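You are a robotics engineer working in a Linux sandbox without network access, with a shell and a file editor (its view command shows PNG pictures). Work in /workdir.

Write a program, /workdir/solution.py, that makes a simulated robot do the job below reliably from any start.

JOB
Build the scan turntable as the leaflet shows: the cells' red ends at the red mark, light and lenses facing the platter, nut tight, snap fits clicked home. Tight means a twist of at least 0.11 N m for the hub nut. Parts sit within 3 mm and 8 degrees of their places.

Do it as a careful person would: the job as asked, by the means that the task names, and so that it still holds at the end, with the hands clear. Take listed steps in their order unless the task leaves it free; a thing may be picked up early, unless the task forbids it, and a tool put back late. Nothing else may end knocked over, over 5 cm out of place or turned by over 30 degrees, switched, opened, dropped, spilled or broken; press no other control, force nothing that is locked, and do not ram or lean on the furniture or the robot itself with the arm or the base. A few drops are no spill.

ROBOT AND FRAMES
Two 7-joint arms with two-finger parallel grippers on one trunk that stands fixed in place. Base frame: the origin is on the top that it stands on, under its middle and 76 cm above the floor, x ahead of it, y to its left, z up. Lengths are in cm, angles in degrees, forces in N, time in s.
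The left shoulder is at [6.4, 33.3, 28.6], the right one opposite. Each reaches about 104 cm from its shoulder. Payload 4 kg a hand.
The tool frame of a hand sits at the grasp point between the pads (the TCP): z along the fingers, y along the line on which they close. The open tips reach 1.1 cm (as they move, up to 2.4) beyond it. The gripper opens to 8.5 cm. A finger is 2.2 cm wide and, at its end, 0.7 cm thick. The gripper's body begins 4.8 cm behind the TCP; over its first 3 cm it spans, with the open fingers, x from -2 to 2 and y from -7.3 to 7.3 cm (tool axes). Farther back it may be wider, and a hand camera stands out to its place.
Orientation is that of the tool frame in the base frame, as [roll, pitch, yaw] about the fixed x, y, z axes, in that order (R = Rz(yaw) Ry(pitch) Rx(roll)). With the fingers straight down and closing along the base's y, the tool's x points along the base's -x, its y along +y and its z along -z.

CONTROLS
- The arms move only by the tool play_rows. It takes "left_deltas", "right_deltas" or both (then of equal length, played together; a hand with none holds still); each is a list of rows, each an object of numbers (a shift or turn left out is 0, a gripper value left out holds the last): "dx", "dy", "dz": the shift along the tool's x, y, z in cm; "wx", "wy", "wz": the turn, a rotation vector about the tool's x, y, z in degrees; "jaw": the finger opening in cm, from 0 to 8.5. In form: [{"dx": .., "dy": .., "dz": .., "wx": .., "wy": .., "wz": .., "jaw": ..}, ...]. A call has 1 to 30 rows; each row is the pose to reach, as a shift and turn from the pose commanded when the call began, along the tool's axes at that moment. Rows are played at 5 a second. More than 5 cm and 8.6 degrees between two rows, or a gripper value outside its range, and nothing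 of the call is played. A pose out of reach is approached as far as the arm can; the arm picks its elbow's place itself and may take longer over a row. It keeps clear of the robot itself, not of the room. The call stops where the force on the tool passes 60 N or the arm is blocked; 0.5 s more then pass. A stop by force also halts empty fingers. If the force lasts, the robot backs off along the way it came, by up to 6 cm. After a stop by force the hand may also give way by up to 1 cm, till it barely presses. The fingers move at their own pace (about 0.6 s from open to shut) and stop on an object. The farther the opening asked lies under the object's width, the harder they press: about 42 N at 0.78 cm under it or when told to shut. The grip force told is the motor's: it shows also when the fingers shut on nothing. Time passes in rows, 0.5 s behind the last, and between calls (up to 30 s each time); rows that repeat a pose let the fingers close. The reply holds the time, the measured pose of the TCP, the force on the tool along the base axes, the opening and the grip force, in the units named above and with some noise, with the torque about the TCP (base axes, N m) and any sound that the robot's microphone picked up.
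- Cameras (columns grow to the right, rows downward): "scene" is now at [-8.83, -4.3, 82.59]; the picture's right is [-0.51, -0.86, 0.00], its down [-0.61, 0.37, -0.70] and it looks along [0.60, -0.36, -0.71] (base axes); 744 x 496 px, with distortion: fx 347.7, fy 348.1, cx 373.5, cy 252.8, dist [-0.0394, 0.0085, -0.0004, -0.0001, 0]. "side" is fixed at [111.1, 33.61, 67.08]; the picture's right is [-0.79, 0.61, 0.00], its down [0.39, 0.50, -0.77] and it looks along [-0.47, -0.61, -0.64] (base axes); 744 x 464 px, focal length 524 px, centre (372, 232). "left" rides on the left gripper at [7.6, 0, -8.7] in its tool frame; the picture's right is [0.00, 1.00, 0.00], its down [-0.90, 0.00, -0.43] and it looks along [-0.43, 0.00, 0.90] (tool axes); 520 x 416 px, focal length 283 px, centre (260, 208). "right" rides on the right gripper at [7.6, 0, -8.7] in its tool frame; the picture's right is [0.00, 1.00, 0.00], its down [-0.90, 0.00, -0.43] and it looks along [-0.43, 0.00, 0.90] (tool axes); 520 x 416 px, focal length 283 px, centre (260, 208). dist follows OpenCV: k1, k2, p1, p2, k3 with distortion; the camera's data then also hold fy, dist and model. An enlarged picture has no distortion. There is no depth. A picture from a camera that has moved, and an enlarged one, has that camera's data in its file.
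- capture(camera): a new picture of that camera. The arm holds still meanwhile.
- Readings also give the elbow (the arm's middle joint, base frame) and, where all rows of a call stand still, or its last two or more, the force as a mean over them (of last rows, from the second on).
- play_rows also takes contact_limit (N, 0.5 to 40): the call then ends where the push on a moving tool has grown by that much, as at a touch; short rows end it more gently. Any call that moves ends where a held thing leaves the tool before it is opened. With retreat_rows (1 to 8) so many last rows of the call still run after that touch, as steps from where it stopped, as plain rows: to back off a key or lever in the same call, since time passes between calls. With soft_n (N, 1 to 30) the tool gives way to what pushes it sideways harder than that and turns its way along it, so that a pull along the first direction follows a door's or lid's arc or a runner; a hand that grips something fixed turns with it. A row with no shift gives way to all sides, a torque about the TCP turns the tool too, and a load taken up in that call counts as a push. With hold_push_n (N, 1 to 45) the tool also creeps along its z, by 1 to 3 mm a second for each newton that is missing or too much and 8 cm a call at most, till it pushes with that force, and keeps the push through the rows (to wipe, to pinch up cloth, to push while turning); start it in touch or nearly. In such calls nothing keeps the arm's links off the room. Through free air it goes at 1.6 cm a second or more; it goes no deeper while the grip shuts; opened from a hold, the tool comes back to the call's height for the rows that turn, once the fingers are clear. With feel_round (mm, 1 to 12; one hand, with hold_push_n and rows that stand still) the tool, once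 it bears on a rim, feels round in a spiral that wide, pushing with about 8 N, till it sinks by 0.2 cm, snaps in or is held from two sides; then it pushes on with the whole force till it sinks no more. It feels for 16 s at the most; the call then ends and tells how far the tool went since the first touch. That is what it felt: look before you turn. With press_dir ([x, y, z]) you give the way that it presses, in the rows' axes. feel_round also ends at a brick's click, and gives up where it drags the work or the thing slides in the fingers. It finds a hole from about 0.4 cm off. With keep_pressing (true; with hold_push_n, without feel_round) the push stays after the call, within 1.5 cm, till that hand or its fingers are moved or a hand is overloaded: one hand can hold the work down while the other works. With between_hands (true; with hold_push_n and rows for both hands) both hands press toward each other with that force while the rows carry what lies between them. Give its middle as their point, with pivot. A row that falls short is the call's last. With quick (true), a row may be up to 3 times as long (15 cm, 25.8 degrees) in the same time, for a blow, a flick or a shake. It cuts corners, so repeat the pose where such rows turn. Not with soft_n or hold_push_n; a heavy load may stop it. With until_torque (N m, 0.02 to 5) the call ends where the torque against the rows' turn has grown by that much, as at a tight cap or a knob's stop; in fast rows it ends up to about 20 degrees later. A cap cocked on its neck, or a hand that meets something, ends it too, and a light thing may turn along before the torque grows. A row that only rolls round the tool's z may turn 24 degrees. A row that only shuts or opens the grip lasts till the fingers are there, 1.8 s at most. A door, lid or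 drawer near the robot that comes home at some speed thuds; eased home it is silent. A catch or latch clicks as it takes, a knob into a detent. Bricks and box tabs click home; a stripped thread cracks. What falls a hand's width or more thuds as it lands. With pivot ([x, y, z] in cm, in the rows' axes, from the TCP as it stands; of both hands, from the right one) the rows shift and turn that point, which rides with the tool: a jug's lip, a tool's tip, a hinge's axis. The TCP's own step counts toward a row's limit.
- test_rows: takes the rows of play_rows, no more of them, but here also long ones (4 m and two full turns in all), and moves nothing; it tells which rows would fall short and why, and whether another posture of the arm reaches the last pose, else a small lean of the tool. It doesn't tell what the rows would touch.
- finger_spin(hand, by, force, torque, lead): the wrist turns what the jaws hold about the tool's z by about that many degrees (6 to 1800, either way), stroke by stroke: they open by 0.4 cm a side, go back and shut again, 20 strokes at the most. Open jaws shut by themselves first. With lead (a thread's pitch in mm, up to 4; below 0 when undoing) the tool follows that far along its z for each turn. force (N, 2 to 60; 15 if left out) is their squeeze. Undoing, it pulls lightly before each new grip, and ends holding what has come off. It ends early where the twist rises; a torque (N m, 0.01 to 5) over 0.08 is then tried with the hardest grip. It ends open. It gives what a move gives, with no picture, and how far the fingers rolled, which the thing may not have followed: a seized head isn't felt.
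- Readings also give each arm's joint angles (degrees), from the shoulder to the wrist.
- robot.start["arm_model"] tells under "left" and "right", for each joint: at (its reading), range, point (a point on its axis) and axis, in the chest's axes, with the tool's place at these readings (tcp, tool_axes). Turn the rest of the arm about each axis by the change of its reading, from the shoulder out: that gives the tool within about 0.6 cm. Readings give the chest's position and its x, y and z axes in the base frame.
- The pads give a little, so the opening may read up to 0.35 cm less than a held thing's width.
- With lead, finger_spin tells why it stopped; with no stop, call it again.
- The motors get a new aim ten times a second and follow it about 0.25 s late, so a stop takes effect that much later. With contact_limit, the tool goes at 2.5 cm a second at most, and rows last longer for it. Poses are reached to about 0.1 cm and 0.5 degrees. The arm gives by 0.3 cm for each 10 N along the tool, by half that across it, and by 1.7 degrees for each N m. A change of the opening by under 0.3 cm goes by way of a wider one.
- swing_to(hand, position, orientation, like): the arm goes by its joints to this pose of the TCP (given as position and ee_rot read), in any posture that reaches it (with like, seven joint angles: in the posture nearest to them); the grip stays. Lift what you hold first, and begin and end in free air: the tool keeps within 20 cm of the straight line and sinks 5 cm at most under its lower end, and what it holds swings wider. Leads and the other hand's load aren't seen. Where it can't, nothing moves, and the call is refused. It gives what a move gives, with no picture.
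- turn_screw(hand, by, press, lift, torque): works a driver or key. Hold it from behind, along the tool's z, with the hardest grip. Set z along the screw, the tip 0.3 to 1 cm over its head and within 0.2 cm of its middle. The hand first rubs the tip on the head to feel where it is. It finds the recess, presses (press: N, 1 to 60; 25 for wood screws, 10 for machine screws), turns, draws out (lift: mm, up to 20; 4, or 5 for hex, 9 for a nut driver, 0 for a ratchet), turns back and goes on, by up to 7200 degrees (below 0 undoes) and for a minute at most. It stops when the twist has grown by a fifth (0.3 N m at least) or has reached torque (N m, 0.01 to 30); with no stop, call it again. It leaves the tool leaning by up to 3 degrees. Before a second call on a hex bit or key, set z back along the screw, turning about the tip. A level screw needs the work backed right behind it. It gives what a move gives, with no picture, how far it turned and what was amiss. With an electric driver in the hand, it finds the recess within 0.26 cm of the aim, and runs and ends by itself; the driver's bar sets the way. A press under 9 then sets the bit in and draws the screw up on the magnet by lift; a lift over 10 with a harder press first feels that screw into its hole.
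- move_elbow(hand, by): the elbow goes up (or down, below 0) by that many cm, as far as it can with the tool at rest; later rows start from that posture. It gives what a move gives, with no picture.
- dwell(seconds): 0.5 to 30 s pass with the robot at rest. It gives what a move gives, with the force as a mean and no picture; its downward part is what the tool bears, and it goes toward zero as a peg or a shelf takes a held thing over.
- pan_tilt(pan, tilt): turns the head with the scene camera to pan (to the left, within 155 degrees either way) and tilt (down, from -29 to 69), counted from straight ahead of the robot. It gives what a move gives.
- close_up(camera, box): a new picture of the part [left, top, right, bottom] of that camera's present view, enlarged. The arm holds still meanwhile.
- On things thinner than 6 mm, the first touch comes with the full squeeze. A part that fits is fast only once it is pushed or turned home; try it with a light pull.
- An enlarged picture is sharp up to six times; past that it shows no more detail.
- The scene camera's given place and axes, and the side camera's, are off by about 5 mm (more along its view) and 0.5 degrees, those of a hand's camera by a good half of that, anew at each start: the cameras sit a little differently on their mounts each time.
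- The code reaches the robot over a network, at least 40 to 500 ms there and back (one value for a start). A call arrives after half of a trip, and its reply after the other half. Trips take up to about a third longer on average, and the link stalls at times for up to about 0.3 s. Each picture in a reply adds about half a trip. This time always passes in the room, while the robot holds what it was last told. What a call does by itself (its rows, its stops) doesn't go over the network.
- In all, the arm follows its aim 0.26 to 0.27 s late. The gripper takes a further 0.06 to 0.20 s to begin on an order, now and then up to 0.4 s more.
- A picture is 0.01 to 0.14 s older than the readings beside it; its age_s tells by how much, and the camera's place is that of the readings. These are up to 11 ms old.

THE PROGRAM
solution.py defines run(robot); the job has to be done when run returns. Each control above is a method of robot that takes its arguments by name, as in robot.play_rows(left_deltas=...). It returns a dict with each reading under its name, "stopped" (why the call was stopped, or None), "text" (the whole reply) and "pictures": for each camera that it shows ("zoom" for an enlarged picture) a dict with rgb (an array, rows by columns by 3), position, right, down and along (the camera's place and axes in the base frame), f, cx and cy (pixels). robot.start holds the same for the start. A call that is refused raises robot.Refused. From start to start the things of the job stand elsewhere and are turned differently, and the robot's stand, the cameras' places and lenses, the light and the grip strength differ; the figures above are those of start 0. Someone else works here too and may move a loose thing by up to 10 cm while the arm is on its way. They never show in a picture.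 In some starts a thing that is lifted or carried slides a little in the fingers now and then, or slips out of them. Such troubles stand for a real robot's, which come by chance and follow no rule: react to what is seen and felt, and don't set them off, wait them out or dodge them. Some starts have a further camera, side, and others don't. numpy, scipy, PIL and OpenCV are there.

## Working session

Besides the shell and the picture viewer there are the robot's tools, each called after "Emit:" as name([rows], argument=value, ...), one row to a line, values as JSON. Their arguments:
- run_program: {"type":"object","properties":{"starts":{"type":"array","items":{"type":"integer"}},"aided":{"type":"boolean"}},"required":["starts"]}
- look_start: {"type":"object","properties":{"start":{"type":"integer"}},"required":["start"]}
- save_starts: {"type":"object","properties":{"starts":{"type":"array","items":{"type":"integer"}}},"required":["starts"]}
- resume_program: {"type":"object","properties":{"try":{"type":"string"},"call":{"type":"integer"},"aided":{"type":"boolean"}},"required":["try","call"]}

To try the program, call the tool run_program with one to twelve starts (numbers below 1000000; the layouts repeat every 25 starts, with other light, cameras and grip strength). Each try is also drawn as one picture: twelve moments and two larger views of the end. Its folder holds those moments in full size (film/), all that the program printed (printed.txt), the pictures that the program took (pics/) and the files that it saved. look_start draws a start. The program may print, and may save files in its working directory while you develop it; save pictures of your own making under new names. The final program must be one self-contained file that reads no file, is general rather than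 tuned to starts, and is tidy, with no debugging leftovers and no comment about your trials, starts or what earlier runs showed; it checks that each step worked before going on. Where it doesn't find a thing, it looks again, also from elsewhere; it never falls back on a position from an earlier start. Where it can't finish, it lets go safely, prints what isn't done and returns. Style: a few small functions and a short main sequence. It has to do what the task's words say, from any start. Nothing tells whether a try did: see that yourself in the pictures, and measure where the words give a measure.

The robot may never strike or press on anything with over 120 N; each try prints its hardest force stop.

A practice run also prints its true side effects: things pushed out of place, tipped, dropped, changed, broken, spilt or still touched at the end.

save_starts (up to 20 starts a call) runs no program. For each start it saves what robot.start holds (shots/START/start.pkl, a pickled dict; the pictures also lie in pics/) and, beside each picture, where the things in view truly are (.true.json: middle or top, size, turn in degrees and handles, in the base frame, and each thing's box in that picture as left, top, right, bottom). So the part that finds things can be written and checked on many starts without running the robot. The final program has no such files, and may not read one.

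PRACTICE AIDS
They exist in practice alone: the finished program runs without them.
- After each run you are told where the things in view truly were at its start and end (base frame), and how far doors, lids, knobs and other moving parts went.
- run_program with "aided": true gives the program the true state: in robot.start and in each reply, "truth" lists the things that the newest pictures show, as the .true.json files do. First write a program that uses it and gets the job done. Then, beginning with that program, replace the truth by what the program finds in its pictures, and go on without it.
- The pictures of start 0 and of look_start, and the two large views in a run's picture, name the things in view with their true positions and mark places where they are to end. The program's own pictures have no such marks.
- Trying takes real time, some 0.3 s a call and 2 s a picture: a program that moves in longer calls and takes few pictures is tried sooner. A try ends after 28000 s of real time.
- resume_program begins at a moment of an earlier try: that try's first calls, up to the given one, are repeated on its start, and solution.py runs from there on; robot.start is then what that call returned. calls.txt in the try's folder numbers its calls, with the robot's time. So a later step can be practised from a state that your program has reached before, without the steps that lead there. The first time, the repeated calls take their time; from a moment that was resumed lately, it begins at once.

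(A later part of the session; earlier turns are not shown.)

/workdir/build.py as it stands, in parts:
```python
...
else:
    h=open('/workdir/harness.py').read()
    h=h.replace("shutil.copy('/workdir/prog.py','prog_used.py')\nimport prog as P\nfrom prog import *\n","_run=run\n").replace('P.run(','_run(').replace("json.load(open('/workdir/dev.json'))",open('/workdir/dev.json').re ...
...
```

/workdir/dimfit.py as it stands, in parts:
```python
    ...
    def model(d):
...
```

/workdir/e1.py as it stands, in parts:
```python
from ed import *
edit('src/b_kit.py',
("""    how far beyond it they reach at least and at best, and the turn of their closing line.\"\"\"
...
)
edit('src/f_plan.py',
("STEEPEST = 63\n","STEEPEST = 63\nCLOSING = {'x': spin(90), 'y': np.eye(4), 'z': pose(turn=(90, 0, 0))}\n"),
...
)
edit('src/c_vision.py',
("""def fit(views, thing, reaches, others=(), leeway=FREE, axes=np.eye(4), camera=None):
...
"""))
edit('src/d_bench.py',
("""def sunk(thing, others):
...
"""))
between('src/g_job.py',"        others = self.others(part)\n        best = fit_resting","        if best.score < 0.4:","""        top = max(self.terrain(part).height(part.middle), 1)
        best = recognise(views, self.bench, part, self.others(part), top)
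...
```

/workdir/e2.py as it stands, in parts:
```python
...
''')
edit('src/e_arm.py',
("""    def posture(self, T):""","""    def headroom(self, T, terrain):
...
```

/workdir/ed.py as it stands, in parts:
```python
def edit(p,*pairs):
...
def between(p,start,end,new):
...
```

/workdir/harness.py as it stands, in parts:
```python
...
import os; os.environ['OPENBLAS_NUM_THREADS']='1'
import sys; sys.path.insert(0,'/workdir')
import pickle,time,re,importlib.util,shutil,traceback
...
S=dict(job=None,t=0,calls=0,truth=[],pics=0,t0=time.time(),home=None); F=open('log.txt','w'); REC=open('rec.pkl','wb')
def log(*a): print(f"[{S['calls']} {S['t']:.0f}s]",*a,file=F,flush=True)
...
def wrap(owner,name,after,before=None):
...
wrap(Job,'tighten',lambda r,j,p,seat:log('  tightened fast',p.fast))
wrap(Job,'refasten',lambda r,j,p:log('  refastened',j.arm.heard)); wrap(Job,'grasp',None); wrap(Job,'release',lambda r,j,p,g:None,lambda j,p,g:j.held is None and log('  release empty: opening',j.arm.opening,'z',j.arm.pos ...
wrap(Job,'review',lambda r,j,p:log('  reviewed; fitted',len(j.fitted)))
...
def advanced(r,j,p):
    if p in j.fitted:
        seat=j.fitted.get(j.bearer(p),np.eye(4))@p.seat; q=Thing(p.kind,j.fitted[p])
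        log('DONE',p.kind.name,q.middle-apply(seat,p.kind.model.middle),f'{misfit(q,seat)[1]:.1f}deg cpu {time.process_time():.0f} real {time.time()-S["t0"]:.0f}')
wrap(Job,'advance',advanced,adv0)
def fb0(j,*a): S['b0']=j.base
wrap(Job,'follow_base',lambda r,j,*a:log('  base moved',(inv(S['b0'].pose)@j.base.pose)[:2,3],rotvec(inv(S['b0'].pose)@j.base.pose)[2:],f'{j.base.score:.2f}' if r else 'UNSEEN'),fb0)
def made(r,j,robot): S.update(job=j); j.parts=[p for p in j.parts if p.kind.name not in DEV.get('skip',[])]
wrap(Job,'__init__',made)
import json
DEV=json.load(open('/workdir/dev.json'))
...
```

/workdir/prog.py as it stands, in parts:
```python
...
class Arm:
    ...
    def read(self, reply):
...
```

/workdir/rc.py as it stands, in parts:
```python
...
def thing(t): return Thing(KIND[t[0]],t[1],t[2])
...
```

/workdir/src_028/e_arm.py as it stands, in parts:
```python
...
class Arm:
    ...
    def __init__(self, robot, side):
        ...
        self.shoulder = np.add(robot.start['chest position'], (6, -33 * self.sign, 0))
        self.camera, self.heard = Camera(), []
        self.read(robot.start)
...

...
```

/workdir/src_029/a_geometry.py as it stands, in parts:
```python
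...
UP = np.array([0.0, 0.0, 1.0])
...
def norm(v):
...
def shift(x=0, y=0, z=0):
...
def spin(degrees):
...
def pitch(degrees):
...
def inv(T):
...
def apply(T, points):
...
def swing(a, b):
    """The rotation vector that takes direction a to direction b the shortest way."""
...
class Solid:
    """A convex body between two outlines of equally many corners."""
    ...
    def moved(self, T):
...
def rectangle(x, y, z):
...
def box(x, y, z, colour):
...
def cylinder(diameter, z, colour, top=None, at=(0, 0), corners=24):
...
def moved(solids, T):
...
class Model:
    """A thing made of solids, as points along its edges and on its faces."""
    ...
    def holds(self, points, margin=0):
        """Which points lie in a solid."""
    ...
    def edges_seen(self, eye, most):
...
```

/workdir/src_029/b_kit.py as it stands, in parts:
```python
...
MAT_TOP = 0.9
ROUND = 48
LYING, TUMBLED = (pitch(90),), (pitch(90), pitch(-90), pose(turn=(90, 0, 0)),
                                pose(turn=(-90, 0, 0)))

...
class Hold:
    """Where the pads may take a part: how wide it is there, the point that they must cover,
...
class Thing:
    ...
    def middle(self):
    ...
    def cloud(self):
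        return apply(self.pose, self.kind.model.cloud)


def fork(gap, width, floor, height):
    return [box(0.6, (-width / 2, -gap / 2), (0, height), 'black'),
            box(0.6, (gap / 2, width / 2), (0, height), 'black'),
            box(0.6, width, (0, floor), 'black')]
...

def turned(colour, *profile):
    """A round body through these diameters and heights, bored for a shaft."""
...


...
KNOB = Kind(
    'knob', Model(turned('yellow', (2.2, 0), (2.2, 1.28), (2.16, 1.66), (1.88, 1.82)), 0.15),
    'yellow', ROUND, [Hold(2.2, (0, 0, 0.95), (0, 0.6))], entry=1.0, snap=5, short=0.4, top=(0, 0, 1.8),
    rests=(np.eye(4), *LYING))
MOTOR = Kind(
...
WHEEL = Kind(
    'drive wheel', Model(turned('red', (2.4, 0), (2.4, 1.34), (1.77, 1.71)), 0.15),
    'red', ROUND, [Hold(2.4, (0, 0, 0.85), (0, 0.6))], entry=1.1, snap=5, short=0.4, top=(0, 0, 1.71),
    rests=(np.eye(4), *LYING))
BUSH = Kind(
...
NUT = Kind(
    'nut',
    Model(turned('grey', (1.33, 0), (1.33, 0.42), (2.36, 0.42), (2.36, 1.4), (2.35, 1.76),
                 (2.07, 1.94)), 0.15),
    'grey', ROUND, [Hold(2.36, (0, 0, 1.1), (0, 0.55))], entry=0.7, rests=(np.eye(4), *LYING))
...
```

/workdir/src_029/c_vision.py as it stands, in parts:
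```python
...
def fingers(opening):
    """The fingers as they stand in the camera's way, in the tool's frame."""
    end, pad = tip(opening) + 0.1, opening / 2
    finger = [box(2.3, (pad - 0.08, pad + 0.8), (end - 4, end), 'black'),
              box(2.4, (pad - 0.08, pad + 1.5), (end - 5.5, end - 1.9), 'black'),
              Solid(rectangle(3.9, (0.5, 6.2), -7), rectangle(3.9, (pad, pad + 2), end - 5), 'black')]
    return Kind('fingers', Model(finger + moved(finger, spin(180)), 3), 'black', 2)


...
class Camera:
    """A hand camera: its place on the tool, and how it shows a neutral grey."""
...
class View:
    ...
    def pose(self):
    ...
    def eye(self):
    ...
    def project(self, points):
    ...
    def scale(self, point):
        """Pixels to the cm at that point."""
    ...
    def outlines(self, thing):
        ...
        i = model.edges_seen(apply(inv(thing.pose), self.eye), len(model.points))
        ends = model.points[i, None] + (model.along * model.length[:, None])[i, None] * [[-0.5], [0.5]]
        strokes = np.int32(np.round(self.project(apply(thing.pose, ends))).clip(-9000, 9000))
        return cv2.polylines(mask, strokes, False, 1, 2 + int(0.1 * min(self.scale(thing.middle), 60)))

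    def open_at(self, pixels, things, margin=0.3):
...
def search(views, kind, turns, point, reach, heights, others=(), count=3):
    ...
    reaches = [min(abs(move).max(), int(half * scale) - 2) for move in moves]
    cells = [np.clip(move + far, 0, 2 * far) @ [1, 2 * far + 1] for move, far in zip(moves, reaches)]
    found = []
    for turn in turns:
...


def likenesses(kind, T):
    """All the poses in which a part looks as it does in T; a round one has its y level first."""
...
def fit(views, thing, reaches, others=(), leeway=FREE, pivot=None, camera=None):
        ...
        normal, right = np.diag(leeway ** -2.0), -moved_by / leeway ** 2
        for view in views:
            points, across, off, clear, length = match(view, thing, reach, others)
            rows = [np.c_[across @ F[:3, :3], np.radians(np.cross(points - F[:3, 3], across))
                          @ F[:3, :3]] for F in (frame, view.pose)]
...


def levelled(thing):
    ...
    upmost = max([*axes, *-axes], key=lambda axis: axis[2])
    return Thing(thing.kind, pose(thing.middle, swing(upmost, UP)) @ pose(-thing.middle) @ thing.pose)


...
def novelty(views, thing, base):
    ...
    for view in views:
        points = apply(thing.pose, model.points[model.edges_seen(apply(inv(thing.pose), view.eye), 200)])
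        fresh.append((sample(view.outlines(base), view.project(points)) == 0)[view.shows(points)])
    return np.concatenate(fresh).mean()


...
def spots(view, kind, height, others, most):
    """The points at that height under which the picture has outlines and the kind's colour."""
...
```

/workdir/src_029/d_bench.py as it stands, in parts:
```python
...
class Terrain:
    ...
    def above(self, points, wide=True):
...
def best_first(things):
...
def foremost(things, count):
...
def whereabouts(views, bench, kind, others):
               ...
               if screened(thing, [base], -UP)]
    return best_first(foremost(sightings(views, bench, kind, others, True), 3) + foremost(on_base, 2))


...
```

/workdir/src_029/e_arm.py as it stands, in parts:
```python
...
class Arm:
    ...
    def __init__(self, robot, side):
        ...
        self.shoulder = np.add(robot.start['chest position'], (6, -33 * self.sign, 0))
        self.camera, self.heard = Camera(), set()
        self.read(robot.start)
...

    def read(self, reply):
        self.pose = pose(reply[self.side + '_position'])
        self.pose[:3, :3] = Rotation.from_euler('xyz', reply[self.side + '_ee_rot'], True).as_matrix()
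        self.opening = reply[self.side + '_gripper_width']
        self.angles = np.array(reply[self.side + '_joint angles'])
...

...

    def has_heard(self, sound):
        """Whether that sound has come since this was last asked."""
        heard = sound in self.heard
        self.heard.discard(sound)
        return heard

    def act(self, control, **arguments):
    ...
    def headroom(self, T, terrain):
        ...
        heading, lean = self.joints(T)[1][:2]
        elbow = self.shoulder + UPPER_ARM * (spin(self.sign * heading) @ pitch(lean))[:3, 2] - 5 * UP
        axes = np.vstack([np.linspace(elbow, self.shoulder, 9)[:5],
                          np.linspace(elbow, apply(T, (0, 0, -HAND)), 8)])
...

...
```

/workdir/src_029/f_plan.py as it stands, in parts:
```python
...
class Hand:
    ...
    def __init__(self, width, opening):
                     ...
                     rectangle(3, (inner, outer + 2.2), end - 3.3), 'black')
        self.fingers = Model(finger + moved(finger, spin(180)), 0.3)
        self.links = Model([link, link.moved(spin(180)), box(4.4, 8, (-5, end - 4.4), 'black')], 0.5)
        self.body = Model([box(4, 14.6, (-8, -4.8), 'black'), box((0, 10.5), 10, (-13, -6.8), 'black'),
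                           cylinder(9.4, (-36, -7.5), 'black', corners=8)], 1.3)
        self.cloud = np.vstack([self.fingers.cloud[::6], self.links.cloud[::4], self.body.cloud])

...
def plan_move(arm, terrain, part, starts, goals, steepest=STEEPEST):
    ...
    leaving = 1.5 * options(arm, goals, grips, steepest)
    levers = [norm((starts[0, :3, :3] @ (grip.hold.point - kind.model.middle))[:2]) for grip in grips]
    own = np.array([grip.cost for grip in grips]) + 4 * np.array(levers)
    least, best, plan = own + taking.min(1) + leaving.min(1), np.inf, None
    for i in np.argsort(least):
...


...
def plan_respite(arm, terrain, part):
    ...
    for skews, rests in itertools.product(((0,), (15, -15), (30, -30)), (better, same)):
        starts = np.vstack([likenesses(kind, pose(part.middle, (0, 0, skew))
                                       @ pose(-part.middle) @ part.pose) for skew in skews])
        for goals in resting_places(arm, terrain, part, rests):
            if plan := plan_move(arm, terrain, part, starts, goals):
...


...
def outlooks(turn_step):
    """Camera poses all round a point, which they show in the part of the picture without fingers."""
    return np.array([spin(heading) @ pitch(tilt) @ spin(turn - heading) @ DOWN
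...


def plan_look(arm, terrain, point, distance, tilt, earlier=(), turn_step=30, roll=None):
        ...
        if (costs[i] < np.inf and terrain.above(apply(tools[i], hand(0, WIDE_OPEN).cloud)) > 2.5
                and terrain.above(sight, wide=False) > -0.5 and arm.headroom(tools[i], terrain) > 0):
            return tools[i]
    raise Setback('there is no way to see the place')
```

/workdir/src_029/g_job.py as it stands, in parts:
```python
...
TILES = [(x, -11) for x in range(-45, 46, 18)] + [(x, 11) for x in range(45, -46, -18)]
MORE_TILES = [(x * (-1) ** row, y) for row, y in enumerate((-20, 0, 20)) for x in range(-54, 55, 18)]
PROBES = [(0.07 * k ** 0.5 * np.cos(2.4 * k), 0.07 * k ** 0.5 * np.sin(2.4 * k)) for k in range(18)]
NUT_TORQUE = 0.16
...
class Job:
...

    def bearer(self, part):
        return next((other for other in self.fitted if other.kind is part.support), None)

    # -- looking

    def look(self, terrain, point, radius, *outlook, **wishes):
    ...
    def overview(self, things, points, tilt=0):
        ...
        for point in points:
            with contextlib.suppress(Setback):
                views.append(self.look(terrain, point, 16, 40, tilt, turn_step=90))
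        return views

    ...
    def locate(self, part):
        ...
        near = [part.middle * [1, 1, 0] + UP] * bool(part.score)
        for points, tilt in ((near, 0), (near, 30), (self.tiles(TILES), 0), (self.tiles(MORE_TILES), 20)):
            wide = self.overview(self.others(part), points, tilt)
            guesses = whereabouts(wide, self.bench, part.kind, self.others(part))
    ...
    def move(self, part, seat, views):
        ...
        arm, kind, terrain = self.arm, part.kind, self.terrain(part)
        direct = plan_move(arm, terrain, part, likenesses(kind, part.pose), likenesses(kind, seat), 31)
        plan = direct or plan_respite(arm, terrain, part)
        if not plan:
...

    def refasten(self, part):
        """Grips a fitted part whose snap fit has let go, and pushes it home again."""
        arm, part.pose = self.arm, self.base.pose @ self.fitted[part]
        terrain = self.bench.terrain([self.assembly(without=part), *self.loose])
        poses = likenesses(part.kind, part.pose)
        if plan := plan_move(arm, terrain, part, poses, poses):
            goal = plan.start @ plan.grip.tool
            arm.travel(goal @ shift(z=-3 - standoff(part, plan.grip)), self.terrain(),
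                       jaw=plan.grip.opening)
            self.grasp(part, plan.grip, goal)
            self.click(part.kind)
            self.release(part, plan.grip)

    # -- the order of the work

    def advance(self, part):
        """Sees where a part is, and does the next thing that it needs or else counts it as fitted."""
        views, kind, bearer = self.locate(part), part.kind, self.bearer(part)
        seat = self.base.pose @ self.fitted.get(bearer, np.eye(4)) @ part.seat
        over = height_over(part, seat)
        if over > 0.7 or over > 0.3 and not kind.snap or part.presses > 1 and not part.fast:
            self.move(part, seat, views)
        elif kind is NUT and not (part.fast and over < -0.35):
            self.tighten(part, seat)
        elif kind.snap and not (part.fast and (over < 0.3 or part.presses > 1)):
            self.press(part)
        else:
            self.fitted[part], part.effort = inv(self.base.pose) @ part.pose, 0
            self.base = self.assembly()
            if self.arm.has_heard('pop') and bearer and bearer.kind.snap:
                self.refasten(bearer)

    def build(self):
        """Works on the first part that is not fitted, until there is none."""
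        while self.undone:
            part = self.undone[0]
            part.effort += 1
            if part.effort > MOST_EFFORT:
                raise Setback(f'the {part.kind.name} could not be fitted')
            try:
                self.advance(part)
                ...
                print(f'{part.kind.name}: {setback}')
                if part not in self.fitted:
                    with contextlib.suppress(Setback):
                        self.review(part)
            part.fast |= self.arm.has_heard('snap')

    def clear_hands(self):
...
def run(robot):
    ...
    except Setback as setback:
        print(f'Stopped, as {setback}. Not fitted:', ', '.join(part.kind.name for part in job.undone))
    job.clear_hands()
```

```bash
cd /workdir; cat ed.py; cat > /tmp/e.py <<'E'
import sys; sys.path.insert(0,'/workdir')
from ed import *
edit('src/e_arm.py',
("self.camera, self.heard = Camera(), set()","self.camera, self.heard = Camera(), []"),
("self.heard.update(re.findall(r'\\b(snap|pop)', ' '.join(re.findall('heard.*', reply['text']))))",
 "self.heard += re.findall(r'\\b(snap|pop)', ' '.join(re.findall('heard.*', reply['text'])))"),
('''    def has_heard(self, sound):
        """Whether that sound has come since this was last asked."""
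        heard = sound in self.heard
        self.heard.discard(sound)
        return heard
''','''    def sounds(self):
        """The snaps and pops, in their order, since this was last asked."""
        heard, self.heard = self.heard, []
        return heard
'''))
between('src/g_job.py','    def refasten(self, part):','    def build(self):','''    def refasten(self, part):
        """Grips a fitted part and pushes it home till it stays so; tells whether it clicked."""
        arm, heard, part.pose = self.arm, [], self.base.pose @ self.fitted[part]
        terrain = self.bench.terrain([self.assembly(without=part), *self.loose])
        poses = likenesses(part.kind, part.pose)
        plan = plan_move(arm, terrain, part, poses, poses)
        while plan and len(heard) < 8:
            goal = plan.start @ plan.grip.tool
            arm.travel(goal @ shift(z=-3 - standoff(part, plan.grip)), self.terrain(),
                       jaw=plan.grip.opening)
            self.grasp(part, plan.grip, goal)
            self.click(part.kind)
            self.release(part, plan.grip)
            heard += (sounds := arm.sounds())
            if sounds[-1:] != ['pop']:
                break
        return heard[:1] == ['snap']

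    # -- the order of the work

    def heed_sounds(self, part):
        """A snap tells that the part is fast; a pop, that it or a fit that it touches has let go."""
        sounds = self.arm.sounds()
        part.fast |= 'snap' in sounds
        if 'pop' in sounds:
            touched = [other for other in self.fitted if other.kind.snap
                       and other.kind.model.holds(apply(inv(other.pose), part.cloud), 1).any()]
            if not any(map(self.refasten, touched)) and sounds[-1] == 'pop':
                part.fast = False

    def advance(self, part):
        """Sees where a part is, and does the next thing that it needs or else counts it as fitted."""
        self.heed_sounds(part)
        views, kind = self.locate(part), part.kind
        bearer = next((T for other, T in self.fitted.items() if other.kind is part.support), np.eye(4))
        seat = self.base.pose @ bearer @ part.seat
        over = height_over(part, seat)
        if over > 0.7 or over > 0.3 and not kind.snap or part.presses > 1 and not part.fast:
            self.move(part, seat, views)
        elif kind is NUT and not (part.fast and over < -0.35):
            self.tighten(part, seat)
        elif kind.snap and not (part.fast and (over < 0.3 or part.presses > 1)):
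            self.press(part)
        else:
            self.fitted[part], part.effort = inv(self.base.pose) @ part.pose, 0
            self.base = self.assembly()

''')
edit('src/g_job.py',
('''    def bearer(self, part):
        return next((other for other in self.fitted if other.kind is part.support), None)

''',''),
('''                if part not in self.fitted:
                    with contextlib.suppress(Setback):
                        self.review(part)
            part.fast |= self.arm.has_heard('snap')
''','''                with contextlib.suppress(Setback):
                    self.review(part)
'''))
edit('harness.py',
("seat=j.fitted.get(j.bearer(p),np.eye(4))@p.seat;","seat=next((T for o,T in j.fitted.items() if o.kind is p.support),np.eye(4))@p.seat;"),
("wrap(Job,'refasten',lambda r,j,p:log('  refastened',j.arm.heard))","wrap(Job,'refasten',lambda r,j,p:log('  refastened',p.kind.name,r))"),
("wrap(Job,'advance',advanced,adv0)","""wrap(Job,'advance',advanced,adv0)
def hs0(j,p):
    if p.kind.name in DEV.get('fakepop',[]) and 'snap' in j.arm.heard and p not in S.setdefault('faked',[]):
        S['faked'].append(p); o=next(o for o in j.fitted if o.kind is p.support); keep=j.arm.sounds(); log('  TEST refasten'); j.refasten(o); j.arm.heard=keep
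wrap(Job,'heed_sounds',None,hs0)"""))
E
python /tmp/e.py; sed -n '/def refasten/,/def clear_hands/p' src/g_job.py; cat build.py
```

```text
def edit(p,*pairs):
    p='/workdir/'+p; s=open(p).read()
    for a,b in pairs:
        assert s.count(a)==1,(p,a,s.count(a))
        s=s.replace(a,b)
    open(p,'w').write(s)
def between(p,start,end,new):
    p='/workdir/'+p; s=open(p).read(); i=s.index(start); j=s.index(end,i) if end else len(s)
    open(p,'w').write(s[:i]+new+s[j:])
    def refasten(self, part):
        """Grips a fitted part and pushes it home till it stays so; tells whether it clicked."""
        arm, heard, part.pose = self.arm, [], self.base.pose @ self.fitted[part]
        terrain = self.bench.terrain([self.assembly(without=part), *self.loose])
        poses = likenesses(part.kind, part.pose)
        plan = plan_move(arm, terrain, part, poses, poses)
        while plan and len(heard) < 8:
            goal = plan.start @ plan.grip.tool
            arm.travel(goal @ shift(z=-3 - standoff(part, plan.grip)), self.terrain(),
                       jaw=plan.grip.opening)
            self.grasp(part, plan.grip, goal)
            self.click(part.kind)
            self.release(part, plan.grip)
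            heard += (sounds := arm.sounds())
            if sounds[-1:] != ['pop']:
                break
        return heard[:1] == ['snap']

    # -- the order of the work

    def heed_sounds(self, part):
        """A snap tells that the part is fast; a pop, that it or a fit that it touches has let go."""
        sounds = self.arm.sounds()
        part.fast |= 'snap' in sounds
        if 'pop' in sounds:
            touched = [other for other in self.fitted if other.kind.snap
                       and other.kind.model.holds(apply(inv(other.pose), part.cloud), 1).any()]
            if not any(map(self.refasten, touched)) and sounds[-1] == 'pop':
                part.fast = False

    def advance(self, part):
        """Sees where a part is, and does the next thing that it needs or else counts it as fitted."""
        self.heed_sounds(part)
        views, kind = self.locate(part), part.kind
        bearer = next((T for other, T in self.fitted.items() if other.kind is part.support), np.eye(4))
        seat = self.base.pose @ bearer @ part.seat
        over = height_over(part, seat)
        if over > 0.7 or over > 0.3 and not kind.snap or part.presses > 1 and not part.fast:
            self.move(part, seat, views)
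        elif kind is NUT and not (part.fast and over < -0.35):
            self.tighten(part, seat)
        elif kind.snap and not (part.fast and (over < 0.3 or part.presses > 1)):
            self.press(part)
        else:
            self.fitted[part], part.effort = inv(self.base.pose) @ part.pose, 0
            self.base = self.assembly()

    def build(self):
        """Works on the first part that is not fitted, until there is none."""
        while self.undone:
            part = self.undone[0]
            part.effort += 1
            if part.effort > MOST_EFFORT:
                raise Setback(f'the {part.kind.name} could not be fitted')
            try:
                self.advance(part)
            except Setback as setback:
                print(f'{part.kind.name}: {setback}')
                with contextlib.suppress(Setback):
                    self.review(part)

    def clear_hands(self):
import glob,sys,re
src='\n\n'.join(open(f).read().rstrip('\n')+'\n' for f in sorted(glob.glob('/workdir/src/[a-z]_*.py')))
open('/workdir/prog.py','w').write(src)
if 'final' in sys.argv: open('/workdir/solution.py','w').write(src)
else:
    h=open('/workdir/harness.py').read()
    h=h.replace("shutil.copy('/workdir/prog.py','prog_used.py')\nimport prog as P\nfrom prog import *\n","_run=run\n").replace('P.run(','_run(').replace("json.load(open('/workdir/dev.json'))",open('/workdir/dev.json').read().strip()).replace("import sys; sys.path.insert(0,'/workdir')\n",'')
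    open('/workdir/solution.py','w').write("import os; os.environ['OPENBLAS_NUM_THREADS']='1'\n"+src+'\n\n'+h)
print(len(src.splitlines()),'lines')
```

```bash
cd /workdir; echo '{"fakepop":["drive wheel","camera head"]}' > dev.json; python build.py; cat > lint.py <<'E'
import ast,sys,re,collections,builtins
src=open('/workdir/prog.py').read(); tree=ast.parse(src)
for i,l in enumerate(src.splitlines(),1):
    if len(l)>100: print('LONG',i,len(l),l.strip()[:70])
    if l.rstrip()!=l: print('TRAIL',i)
loads=collections.Counter(); 
for n in ast.walk(tree):
    if isinstance(n,ast.Name) and isinstance(n.ctx,ast.Load): loads[n.id]+=1
    if isinstance(n,ast.Attribute) and isinstance(n.ctx,ast.Load): loads[n.attr]+=1
for n in ast.walk(tree):
    if isinstance(n,(ast.FunctionDef,ast.ClassDef)) and not loads[n.name] and not n.name.startswith('__') and n.name!='run': print('UNUSED def',n.name)
    if isinstance(n,ast.Attribute) and isinstance(n.ctx,ast.Store) and not loads[n.attr]: print('UNUSED attr',n.attr,n.lineno)
    if isinstance(n,(ast.Import,ast.ImportFrom)):
        for a in n.names:
            if not loads[a.asname or a.name]: print('UNUSED import',a.name)
    if isinstance(n,ast.FunctionDef):
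        L={x.id for x in ast.walk(n) if isinstance(x,ast.Name) and isinstance(x.ctx,ast.Load)}
        for x in ast.walk(n):
            if isinstance(x,ast.Name) and isinstance(x.ctx,ast.Store) and x.id not in L and x.id!='_': print('UNUSED local',n.name,x.id)
        for a in n.args.args:
            if a.arg not in L and a.arg!='self': print('UNUSED arg',n.name,a.arg)
        if n.end_lineno-n.lineno>26: print('BIG',n.name,n.end_lineno-n.lineno+1)
for n in tree.body:
    if isinstance(n,ast.Assign):
        for x in ast.walk(n):
            if isinstance(x,ast.Name) and isinstance(x.ctx,ast.Store) and not loads[x.id]: print('UNUSED global',x.id)
E
python lint.py; python --version
```

```text
1881 lines
LONG 354 104 'yellow', ROUND, [Hold(2.2, (0, 0, 0.95), (0, 0.6))], entry=1.0, snap=
LONG 365 102 'red', ROUND, [Hold(2.4, (0, 0, 0.85), (0, 0.6))], entry=1.1, snap=5, 
LONG 460 102 Solid(rectangle(3.9, (0.5, 6.2), -7), rectangle(3.9, (pad, pad + 2), e
LONG 541 103 ends = model.points[i, None] + (model.along * model.length[:, None])[i
LONG 543 103 return cv2.polylines(mask, strokes, False, 1, 2 + int(0.1 * min(self.s
LONG 640 101 cells = [np.clip(move + far, 0, 2 * far) @ [1, 2 * far + 1] for move, 
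LONG 750 102 return Thing(thing.kind, pose(thing.middle, swing(upmost, UP)) @ pose(
LONG 780 105 points = apply(thing.pose, model.points[model.edges_seen(apply(inv(thi
LONG 1010 104 for point in spots(view, kind, MAT_TOP + lift + kind.model.middle[2], 
LONG 1039 102 return best_first(foremost(sightings(views, bench, kind, others, True)
LONG 1089 102 self.pose[:3, :3] = Rotation.from_euler('xyz', reply[self.side + '_ee_
LONG 1144 101 elbow = self.shoulder + UPPER_ARM * (spin(self.sign * heading) @ pitch
LONG 1284 101 self.links = Model([link, link.moved(spin(180)), box(4.4, 8, (-5, end 
LONG 1285 103 self.body = Model([box(4, 14.6, (-8, -4.8), 'black'), box((0, 10.5), 1
LONG 1367 102 levers = [norm((starts[0, :3, :3] @ (grip.hold.point - kind.model.midd
LONG 1436 101 """Camera poses all round a point, which they show in the part of the 
LONG 1455 101 and terrain.above(sight, wide=False) > -0.5 and arm.headroom(tools[i],
LONG 1464 101 MORE_TILES = [(x * (-1) ** row, y) for row, y in enumerate((-20, 0, 20
LONG 1629 106 for points, tilt in ((near, 0), (near, 30), (self.tiles(TILES), 0), (s
LONG 1743 103 direct = plan_move(arm, terrain, part, likenesses(kind, part.pose), li
LONG 1820 101 """A snap tells that the part is fast; a pop, that it or a fit that it
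LONG 1830 102 """Sees where a part is, and does the next thing that it needs or else
LONG 1833 103 bearer = next((T for other, T in self.fitted.items() if other.kind is 
LONG 1880 102 print(f'Stopped, as {setback}. Not fitted:', ', '.join(part.kind.name 
BIG match 29
Python 3.13.15
```

```bash
cd /workdir; cat > /tmp/e.py <<'E'
import sys; sys.path.insert(0,'/workdir')
from ed import *
edit('src/b_kit.py',
("""    'yellow', ROUND, [Hold(2.2, (0, 0, 0.95), (0, 0.6))], entry=1.0, snap=5, short=0.4, top=(0, 0, 1.8),
    rests=(np.eye(4), *LYING))""","""    'yellow', ROUND, [Hold(2.2, (0, 0, 0.95), (0, 0.6))],
    entry=1.0, snap=5, short=0.4, top=(0, 0, 1.8), rests=(np.eye(4), *LYING))"""),
("""    'red', ROUND, [Hold(2.4, (0, 0, 0.85), (0, 0.6))], entry=1.1, snap=5, short=0.4, top=(0, 0, 1.71),
    rests=(np.eye(4), *LYING))""","""    'red', ROUND, [Hold(2.4, (0, 0, 0.85), (0, 0.6))],
    entry=1.1, snap=5, short=0.4, top=(0, 0, 1.71), rests=(np.eye(4), *LYING))"""),
("""LYING, TUMBLED = (pitch(90),), (pitch(90), pitch(-90), pose(turn=(90, 0, 0)),
                                pose(turn=(-90, 0, 0)))""","""LYING = (pitch(90),)
TUMBLED = (pitch(90), pitch(-90), pose(turn=(90, 0, 0)), pose(turn=(-90, 0, 0)))"""))
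edit('src/c_vision.py',
("""    finger = [box(2.3, (pad - 0.08, pad + 0.8), (end - 4, end), 'black'),
              box(2.4, (pad - 0.08, pad + 1.5), (end - 5.5, end - 1.9), 'black'),
              Solid(rectangle(3.9, (0.5, 6.2), -7), rectangle(3.9, (pad, pad + 2), end - 5), 'black')]
""","""    link = Solid(rectangle(3.9, (0.5, 6.2), -7), rectangle(3.9, (pad, pad + 2), end - 5), 'black')
    finger = [box(2.3, (pad - 0.08, pad + 0.8), (end - 4, end), 'black'),
              box(2.4, (pad - 0.08, pad + 1.5), (end - 5.5, end - 1.9), 'black'), link]
"""),
("""        ends = model.points[i, None] + (model.along * model.length[:, None])[i, None] * [[-0.5], [0.5]]
        strokes = np.int32(np.round(self.project(apply(thing.pose, ends))).clip(-9000, 9000))
        return cv2.polylines(mask, strokes, False, 1, 2 + int(0.1 * min(self.scale(thing.middle), 60)))
""","""        pieces = model.along * model.length[:, None]
        ends = model.points[i, None] + pieces[i, None] * [[-0.5], [0.5]]
        strokes = np.int32(np.round(self.project(apply(thing.pose, ends))).clip(-9000, 9000))
        thickness = 2 + int(0.1 * min(self.scale(thing.middle), 60))
        return cv2.polylines(mask, strokes, False, 1, thickness)
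"""),
("""    cells = [np.clip(move + far, 0, 2 * far) @ [1, 2 * far + 1] for move, far in zip(moves, reaches)]
""","""    cells = [np.clip(move + far, 0, 2 * far) @ [1, 2 * far + 1]
             for move, far in zip(moves, reaches)]
"""),
("""    return Thing(thing.kind, pose(thing.middle, swing(upmost, UP)) @ pose(-thing.middle) @ thing.pose)
""","""    return Thing(thing.kind, thing.turned(swing(upmost, UP)))
"""),
("""        points = apply(thing.pose, model.points[model.edges_seen(apply(inv(thing.pose), view.eye), 200)])
""","""        i = model.edges_seen(apply(inv(thing.pose), view.eye), 200)
        points = apply(thing.pose, model.points[i])
"""))
edit('src/b_kit.py',
("""        return apply(self.pose, self.kind.model.cloud)
""","""        return apply(self.pose, self.kind.model.cloud)

    def turned(self, turn):
        \"\"\"The pose that it would have after that turn about its middle.\"\"\"
        return pose(self.middle, turn) @ pose(-self.middle) @ self.pose
"""),
("def turned(colour, *profile):","def lathed(colour, *profile):"),
("Model(turned('yellow'","Model(lathed('yellow'"),("Model(turned('red'","Model(lathed('red'"),("Model(turned('grey'","Model(lathed('grey'"))
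edit('src/d_bench.py',
("""    for view in views:
        for point in spots(view, kind, MAT_TOP + lift + kind.model.middle[2], known, 12 if lift else 6):
""","""    height = MAT_TOP + lift + kind.model.middle[2]
    for view in views:
        for point in spots(view, kind, height, known, 12 if lift else 6):
"""),
("""    return best_first(foremost(sightings(views, bench, kind, others, True), 3) + foremost(on_base, 2))
""","""    on_bench = sightings(views, bench, kind, others, True)
    return best_first(foremost(on_bench, 3) + foremost(on_base, 2))
"""))
edit('src/e_arm.py',
("""        self.pose = pose(reply[self.side + '_position'])
        self.pose[:3, :3] = Rotation.from_euler('xyz', reply[self.side + '_ee_rot'], True).as_matrix()
""","""        turn = Rotation.from_euler('xyz', reply[self.side + '_ee_rot'], degrees=True)
        self.pose = pose(reply[self.side + '_position'], turn.as_rotvec(degrees=True))
"""),
("""        elbow = self.shoulder + UPPER_ARM * (spin(self.sign * heading) @ pitch(lean))[:3, 2] - 5 * UP
""","""        upper_arm = UPPER_ARM * (spin(self.sign * heading) @ pitch(lean))[:3, 2]
        elbow = self.shoulder + upper_arm - 5 * UP
"""))
edit('src/f_plan.py',
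("""        self.links = Model([link, link.moved(spin(180)), box(4.4, 8, (-5, end - 4.4), 'black')], 0.5)
        self.body = Model([box(4, 14.6, (-8, -4.8), 'black'), box((0, 10.5), 10, (-13, -6.8), 'black'),
                           cylinder(9.4, (-36, -7.5), 'black', corners=8)], 1.3)
""","""        self.links = Model([link, link.moved(spin(180)), palm], 0.5)
        self.body = Model([box(4, 14.6, (-8, -4.8), 'black'), camera, wrist], 1.3)
"""),
("""        self.fingers = Model(finger + moved(finger, spin(180)), 0.3)
""","""        palm = box(4.4, 8, (-5, end - 4.4), 'black')
        camera = box((0, 10.5), 10, (-13, -6.8), 'black')
        wrist = cylinder(9.4, (-36, -7.5), 'black', corners=8)
        self.fingers = Model(finger + moved(finger, spin(180)), 0.3)
"""),
("""    levers = [norm((starts[0, :3, :3] @ (grip.hold.point - kind.model.middle))[:2]) for grip in grips]
    own = np.array([grip.cost for grip in grips]) + 4 * np.array(levers)
""","""    levers = ([grip.hold.point for grip in grips] - kind.model.middle) @ starts[0, :2, :3].T
    own = np.array([grip.cost for grip in grips]) + 4 * norm(levers)
"""),
("""        starts = np.vstack([likenesses(kind, pose(part.middle, (0, 0, skew))
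                                       @ pose(-part.middle) @ part.pose) for skew in skews])
""","""        starts = np.vstack([likenesses(kind, part.turned((0, 0, skew))) for skew in skews])
"""),
('"""Camera poses all round a point, which they show in the part of the picture without fingers."""','"""Camera poses all round a point, looking at it."""'),
("""                and terrain.above(sight, wide=False) > -0.5 and arm.headroom(tools[i], terrain) > 0):
""","""                and terrain.above(sight, wide=False) > -0.5
                and arm.headroom(tools[i], terrain) > 0):
"""))
edit('src/g_job.py',
("""MORE_TILES = [(x * (-1) ** row, y) for row, y in enumerate((-20, 0, 20)) for x in range(-54, 55, 18)]
""","""MORE_TILES = [(way * x, y) for way, y in ((1, -20), (-1, 0), (1, 20)) for x in range(-54, 55, 18)]
"""),
("""        for points, tilt in ((near, 0), (near, 30), (self.tiles(TILES), 0), (self.tiles(MORE_TILES), 20)):
""","""        for points, tilt in ((near, 0), (near, 30),
                             (self.tiles(TILES), 0), (self.tiles(MORE_TILES), 20)):
"""),
("""        direct = plan_move(arm, terrain, part, likenesses(kind, part.pose), likenesses(kind, seat), 31)
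""","""        starts, goals = likenesses(kind, part.pose), likenesses(kind, seat)
        direct = plan_move(arm, terrain, part, starts, goals, steepest=31)
"""),
('"""A snap tells that the part is fast; a pop, that it or a fit that it touches has let go."""','"""A snap tells that the part is fast; a pop, that it or a fit beside it has let go."""'),
('"""Sees where a part is, and does the next thing that it needs or else counts it as fitted."""','"""Sees where a part is, and does the next thing that it needs or counts it as fitted."""'),
("""        views, kind = self.locate(part), part.kind
        bearer = next((T for other, T in self.fitted.items() if other.kind is part.support), np.eye(4))
        seat = self.base.pose @ bearer @ part.seat
""","""        views, kind = self.locate(part), part.kind
        seat = self.seat_of(part)
"""),
("""    # -- looking
""","""    def seat_of(self, part):
        bearers = (T for other, T in self.fitted.items() if other.kind is part.support)
        return self.base.pose @ next(bearers, np.eye(4)) @ part.seat

    # -- looking
"""),
("""        print(f'Stopped, as {setback}. Not fitted:', ', '.join(part.kind.name for part in job.undone))
""","""        print(f'Stopped, as {setback}.')
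        print('Not fitted:', ', '.join(part.kind.name for part in job.undone))
"""))
E
python /tmp/e.py; python build.py; python lint.py; grep -n "Rotation" src/*.py; cat t10.py | head -40; python - <<'E'
import sys; sys.path.insert(0,'/workdir')
import numpy as np, prog as P
from scipy.spatial.transform import Rotation
w=0
for e in ([180,0,180],[180,0.1,-180],[179.99,0.01,35],[-179.9,0,-90.0],[180,0,0]):
    r=Rotation.from_euler('xyz',e,degrees=True); w=max(w,abs(P.pose((0,0,0),r.as_rotvec(degrees=True))[:3,:3]-r.as_matrix()).max())
print(w)
E
```

```text
1900 lines
BIG match 29
src/a_geometry.py:17:from scipy.spatial.transform import Rotation
src/a_geometry.py:75:    return Rotation.from_matrix(T[:3, :3]).as_rotvec(degrees=True)
src/e_arm.py:19:        turn = Rotation.from_euler('xyz', reply[self.side + '_ee_rot'], degrees=True)
src/e_arm.py:57:        forearm = Rotation.from_euler('ZY', np.stack([heading, lean + bend], -1)).as_matrix()
src/e_arm.py:146:        turn = Rotation.from_matrix(T[:3, :3]).as_euler('xyz', True)
from dv import *
class R: start=pickle.load(open('/workdir/shots/2/start.pkl','rb'))
KIND={k.name:k for k,_,_ in STEPS}
ims=[];lab=[]
for s in map(int,sys.argv[1:]):
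    V,B=load(s); cam=V[2].camera; V=[v for v in V if v.camera is cam]
    Bp,cam.mount,cam.cast,found=pickle.load(open(f'data/found{s}.pkl','rb')); j=Job(R); j.base=Thing(BASE,Bp); j.arm=j.arms[int(B[0,0]>0)]; j.arm.camera=cam
    j.map_bench(V); j.parts=[Part(KIND[n],p,sc) for n,p,sc in found]
    for t in j.loose:
        if upset(t.kind,t.pose)<9 and t.cloud[:,2].min()<j.bench.floor(t.middle)+.4 and np.ptp(j.bench.floor(t.cloud))==0:
            z=t.pose[:3,2]; t.pose=pose(t.middle)@pose(turn=swing(z,UP if t.kind.rests[0][2,2]>.5 else z*[1,1,0]))@pose(-t.middle)@t.pose
            t.pose=shift(z=j.bench.floor(t.middle)+(.1 if t.kind is ROLLER else .3*(t.kind is CELL and abs(apply(inv(Bp),t.middle)[1]+12)<.4))-t.cloud[:,2].min())@t.pose
    for t in j.loose: t.pose=shift(z=max(0,(j.bench.floor(t.cloud)-t.cloud[:,2]).max()-.1))@t.pose
    j.bench.clutter[:]=False; j.bench.note(V,j.others()); out=[]; t0=time.time()
    for kind,sup,seat in STEPS:
        seat=next((q for k,_,q in STEPS if k is sup),np.eye(4))@seat
        p=next((t for t in j.loose if t.kind is kind),None)
        if p is None: out.append('MISSING'); continue
        seat=Bp@seat; o=kind.name.split()[-1][:4]
        for k in range(3):
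            T=j.terrain(p)
            try: plan_look(j.arm,j.terrain(),p.middle,17+1.5*kind.model.radius,28)
            except Setback: o+=' NOLOOK'
            d=plan_move(j.arm,T,p,likenesses(kind,p.pose),likenesses(kind,seat),31)
            pl=d or plan_respite(j.arm,T,p)
            if not pl:
                o+=' FAIL'; r,c=j.bench.cells(p.middle); H=j.bench.stamp(T.narrow.copy()*0,p)>0
                im=cv2.applyColorMap(np.uint8(np.sqrt(T.narrow/28).clip(0,1)*255),cv2.COLORMAP_TURBO)[...,::-1].copy(); im[cv2.dilate(np.uint8(H),np.ones((3,3)))>H]=255
                ims.append(cv2.resize(cv2.getRectSubPix(im,(160,160),(int(c),int(r)))[::-1],(240,240),interpolation=0)); lab.append(f'{s} {o} {norm((p.middle-j.arm.shoulder)[:2]):.0f}')
                v=min(V[1:],key=lambda v:norm(v.project(p.middle)-[260,208])); px=v.project(j.bench.places(*np.mgrid[r-80:r+80:240j,c-80:c+80:240j])); ims.append(sample(v.rgb,px)[::-1]); lab.append(f'z{p.cloud[:,2].min():.2f} u{upset(kind,p.pose):.0f}')
                break
            g=pl.grip; o+=f"{'' if d else '*'}({tilts(pl.start@g.tool):.0f},{tilts(pl.goal@g.tool):.0f}{f',c{g.cost:.0f}' if g.cost else ''})"; p.pose=pl.goal
            if d: break
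        p.pose=seat if kind is not NUT else shift(z=-.65)@seat; j.fitted[p]=inv(Bp)@p.pose; j.base=j.assembly(); out.append(o)
    print(s,f'{time.time()-t0:.0f}s',' '.join(out))
if ims: mosaic(ims,6,f'pics/f{sys.argv[1]}.png',1,lab)
4.440892098500626e-16
```

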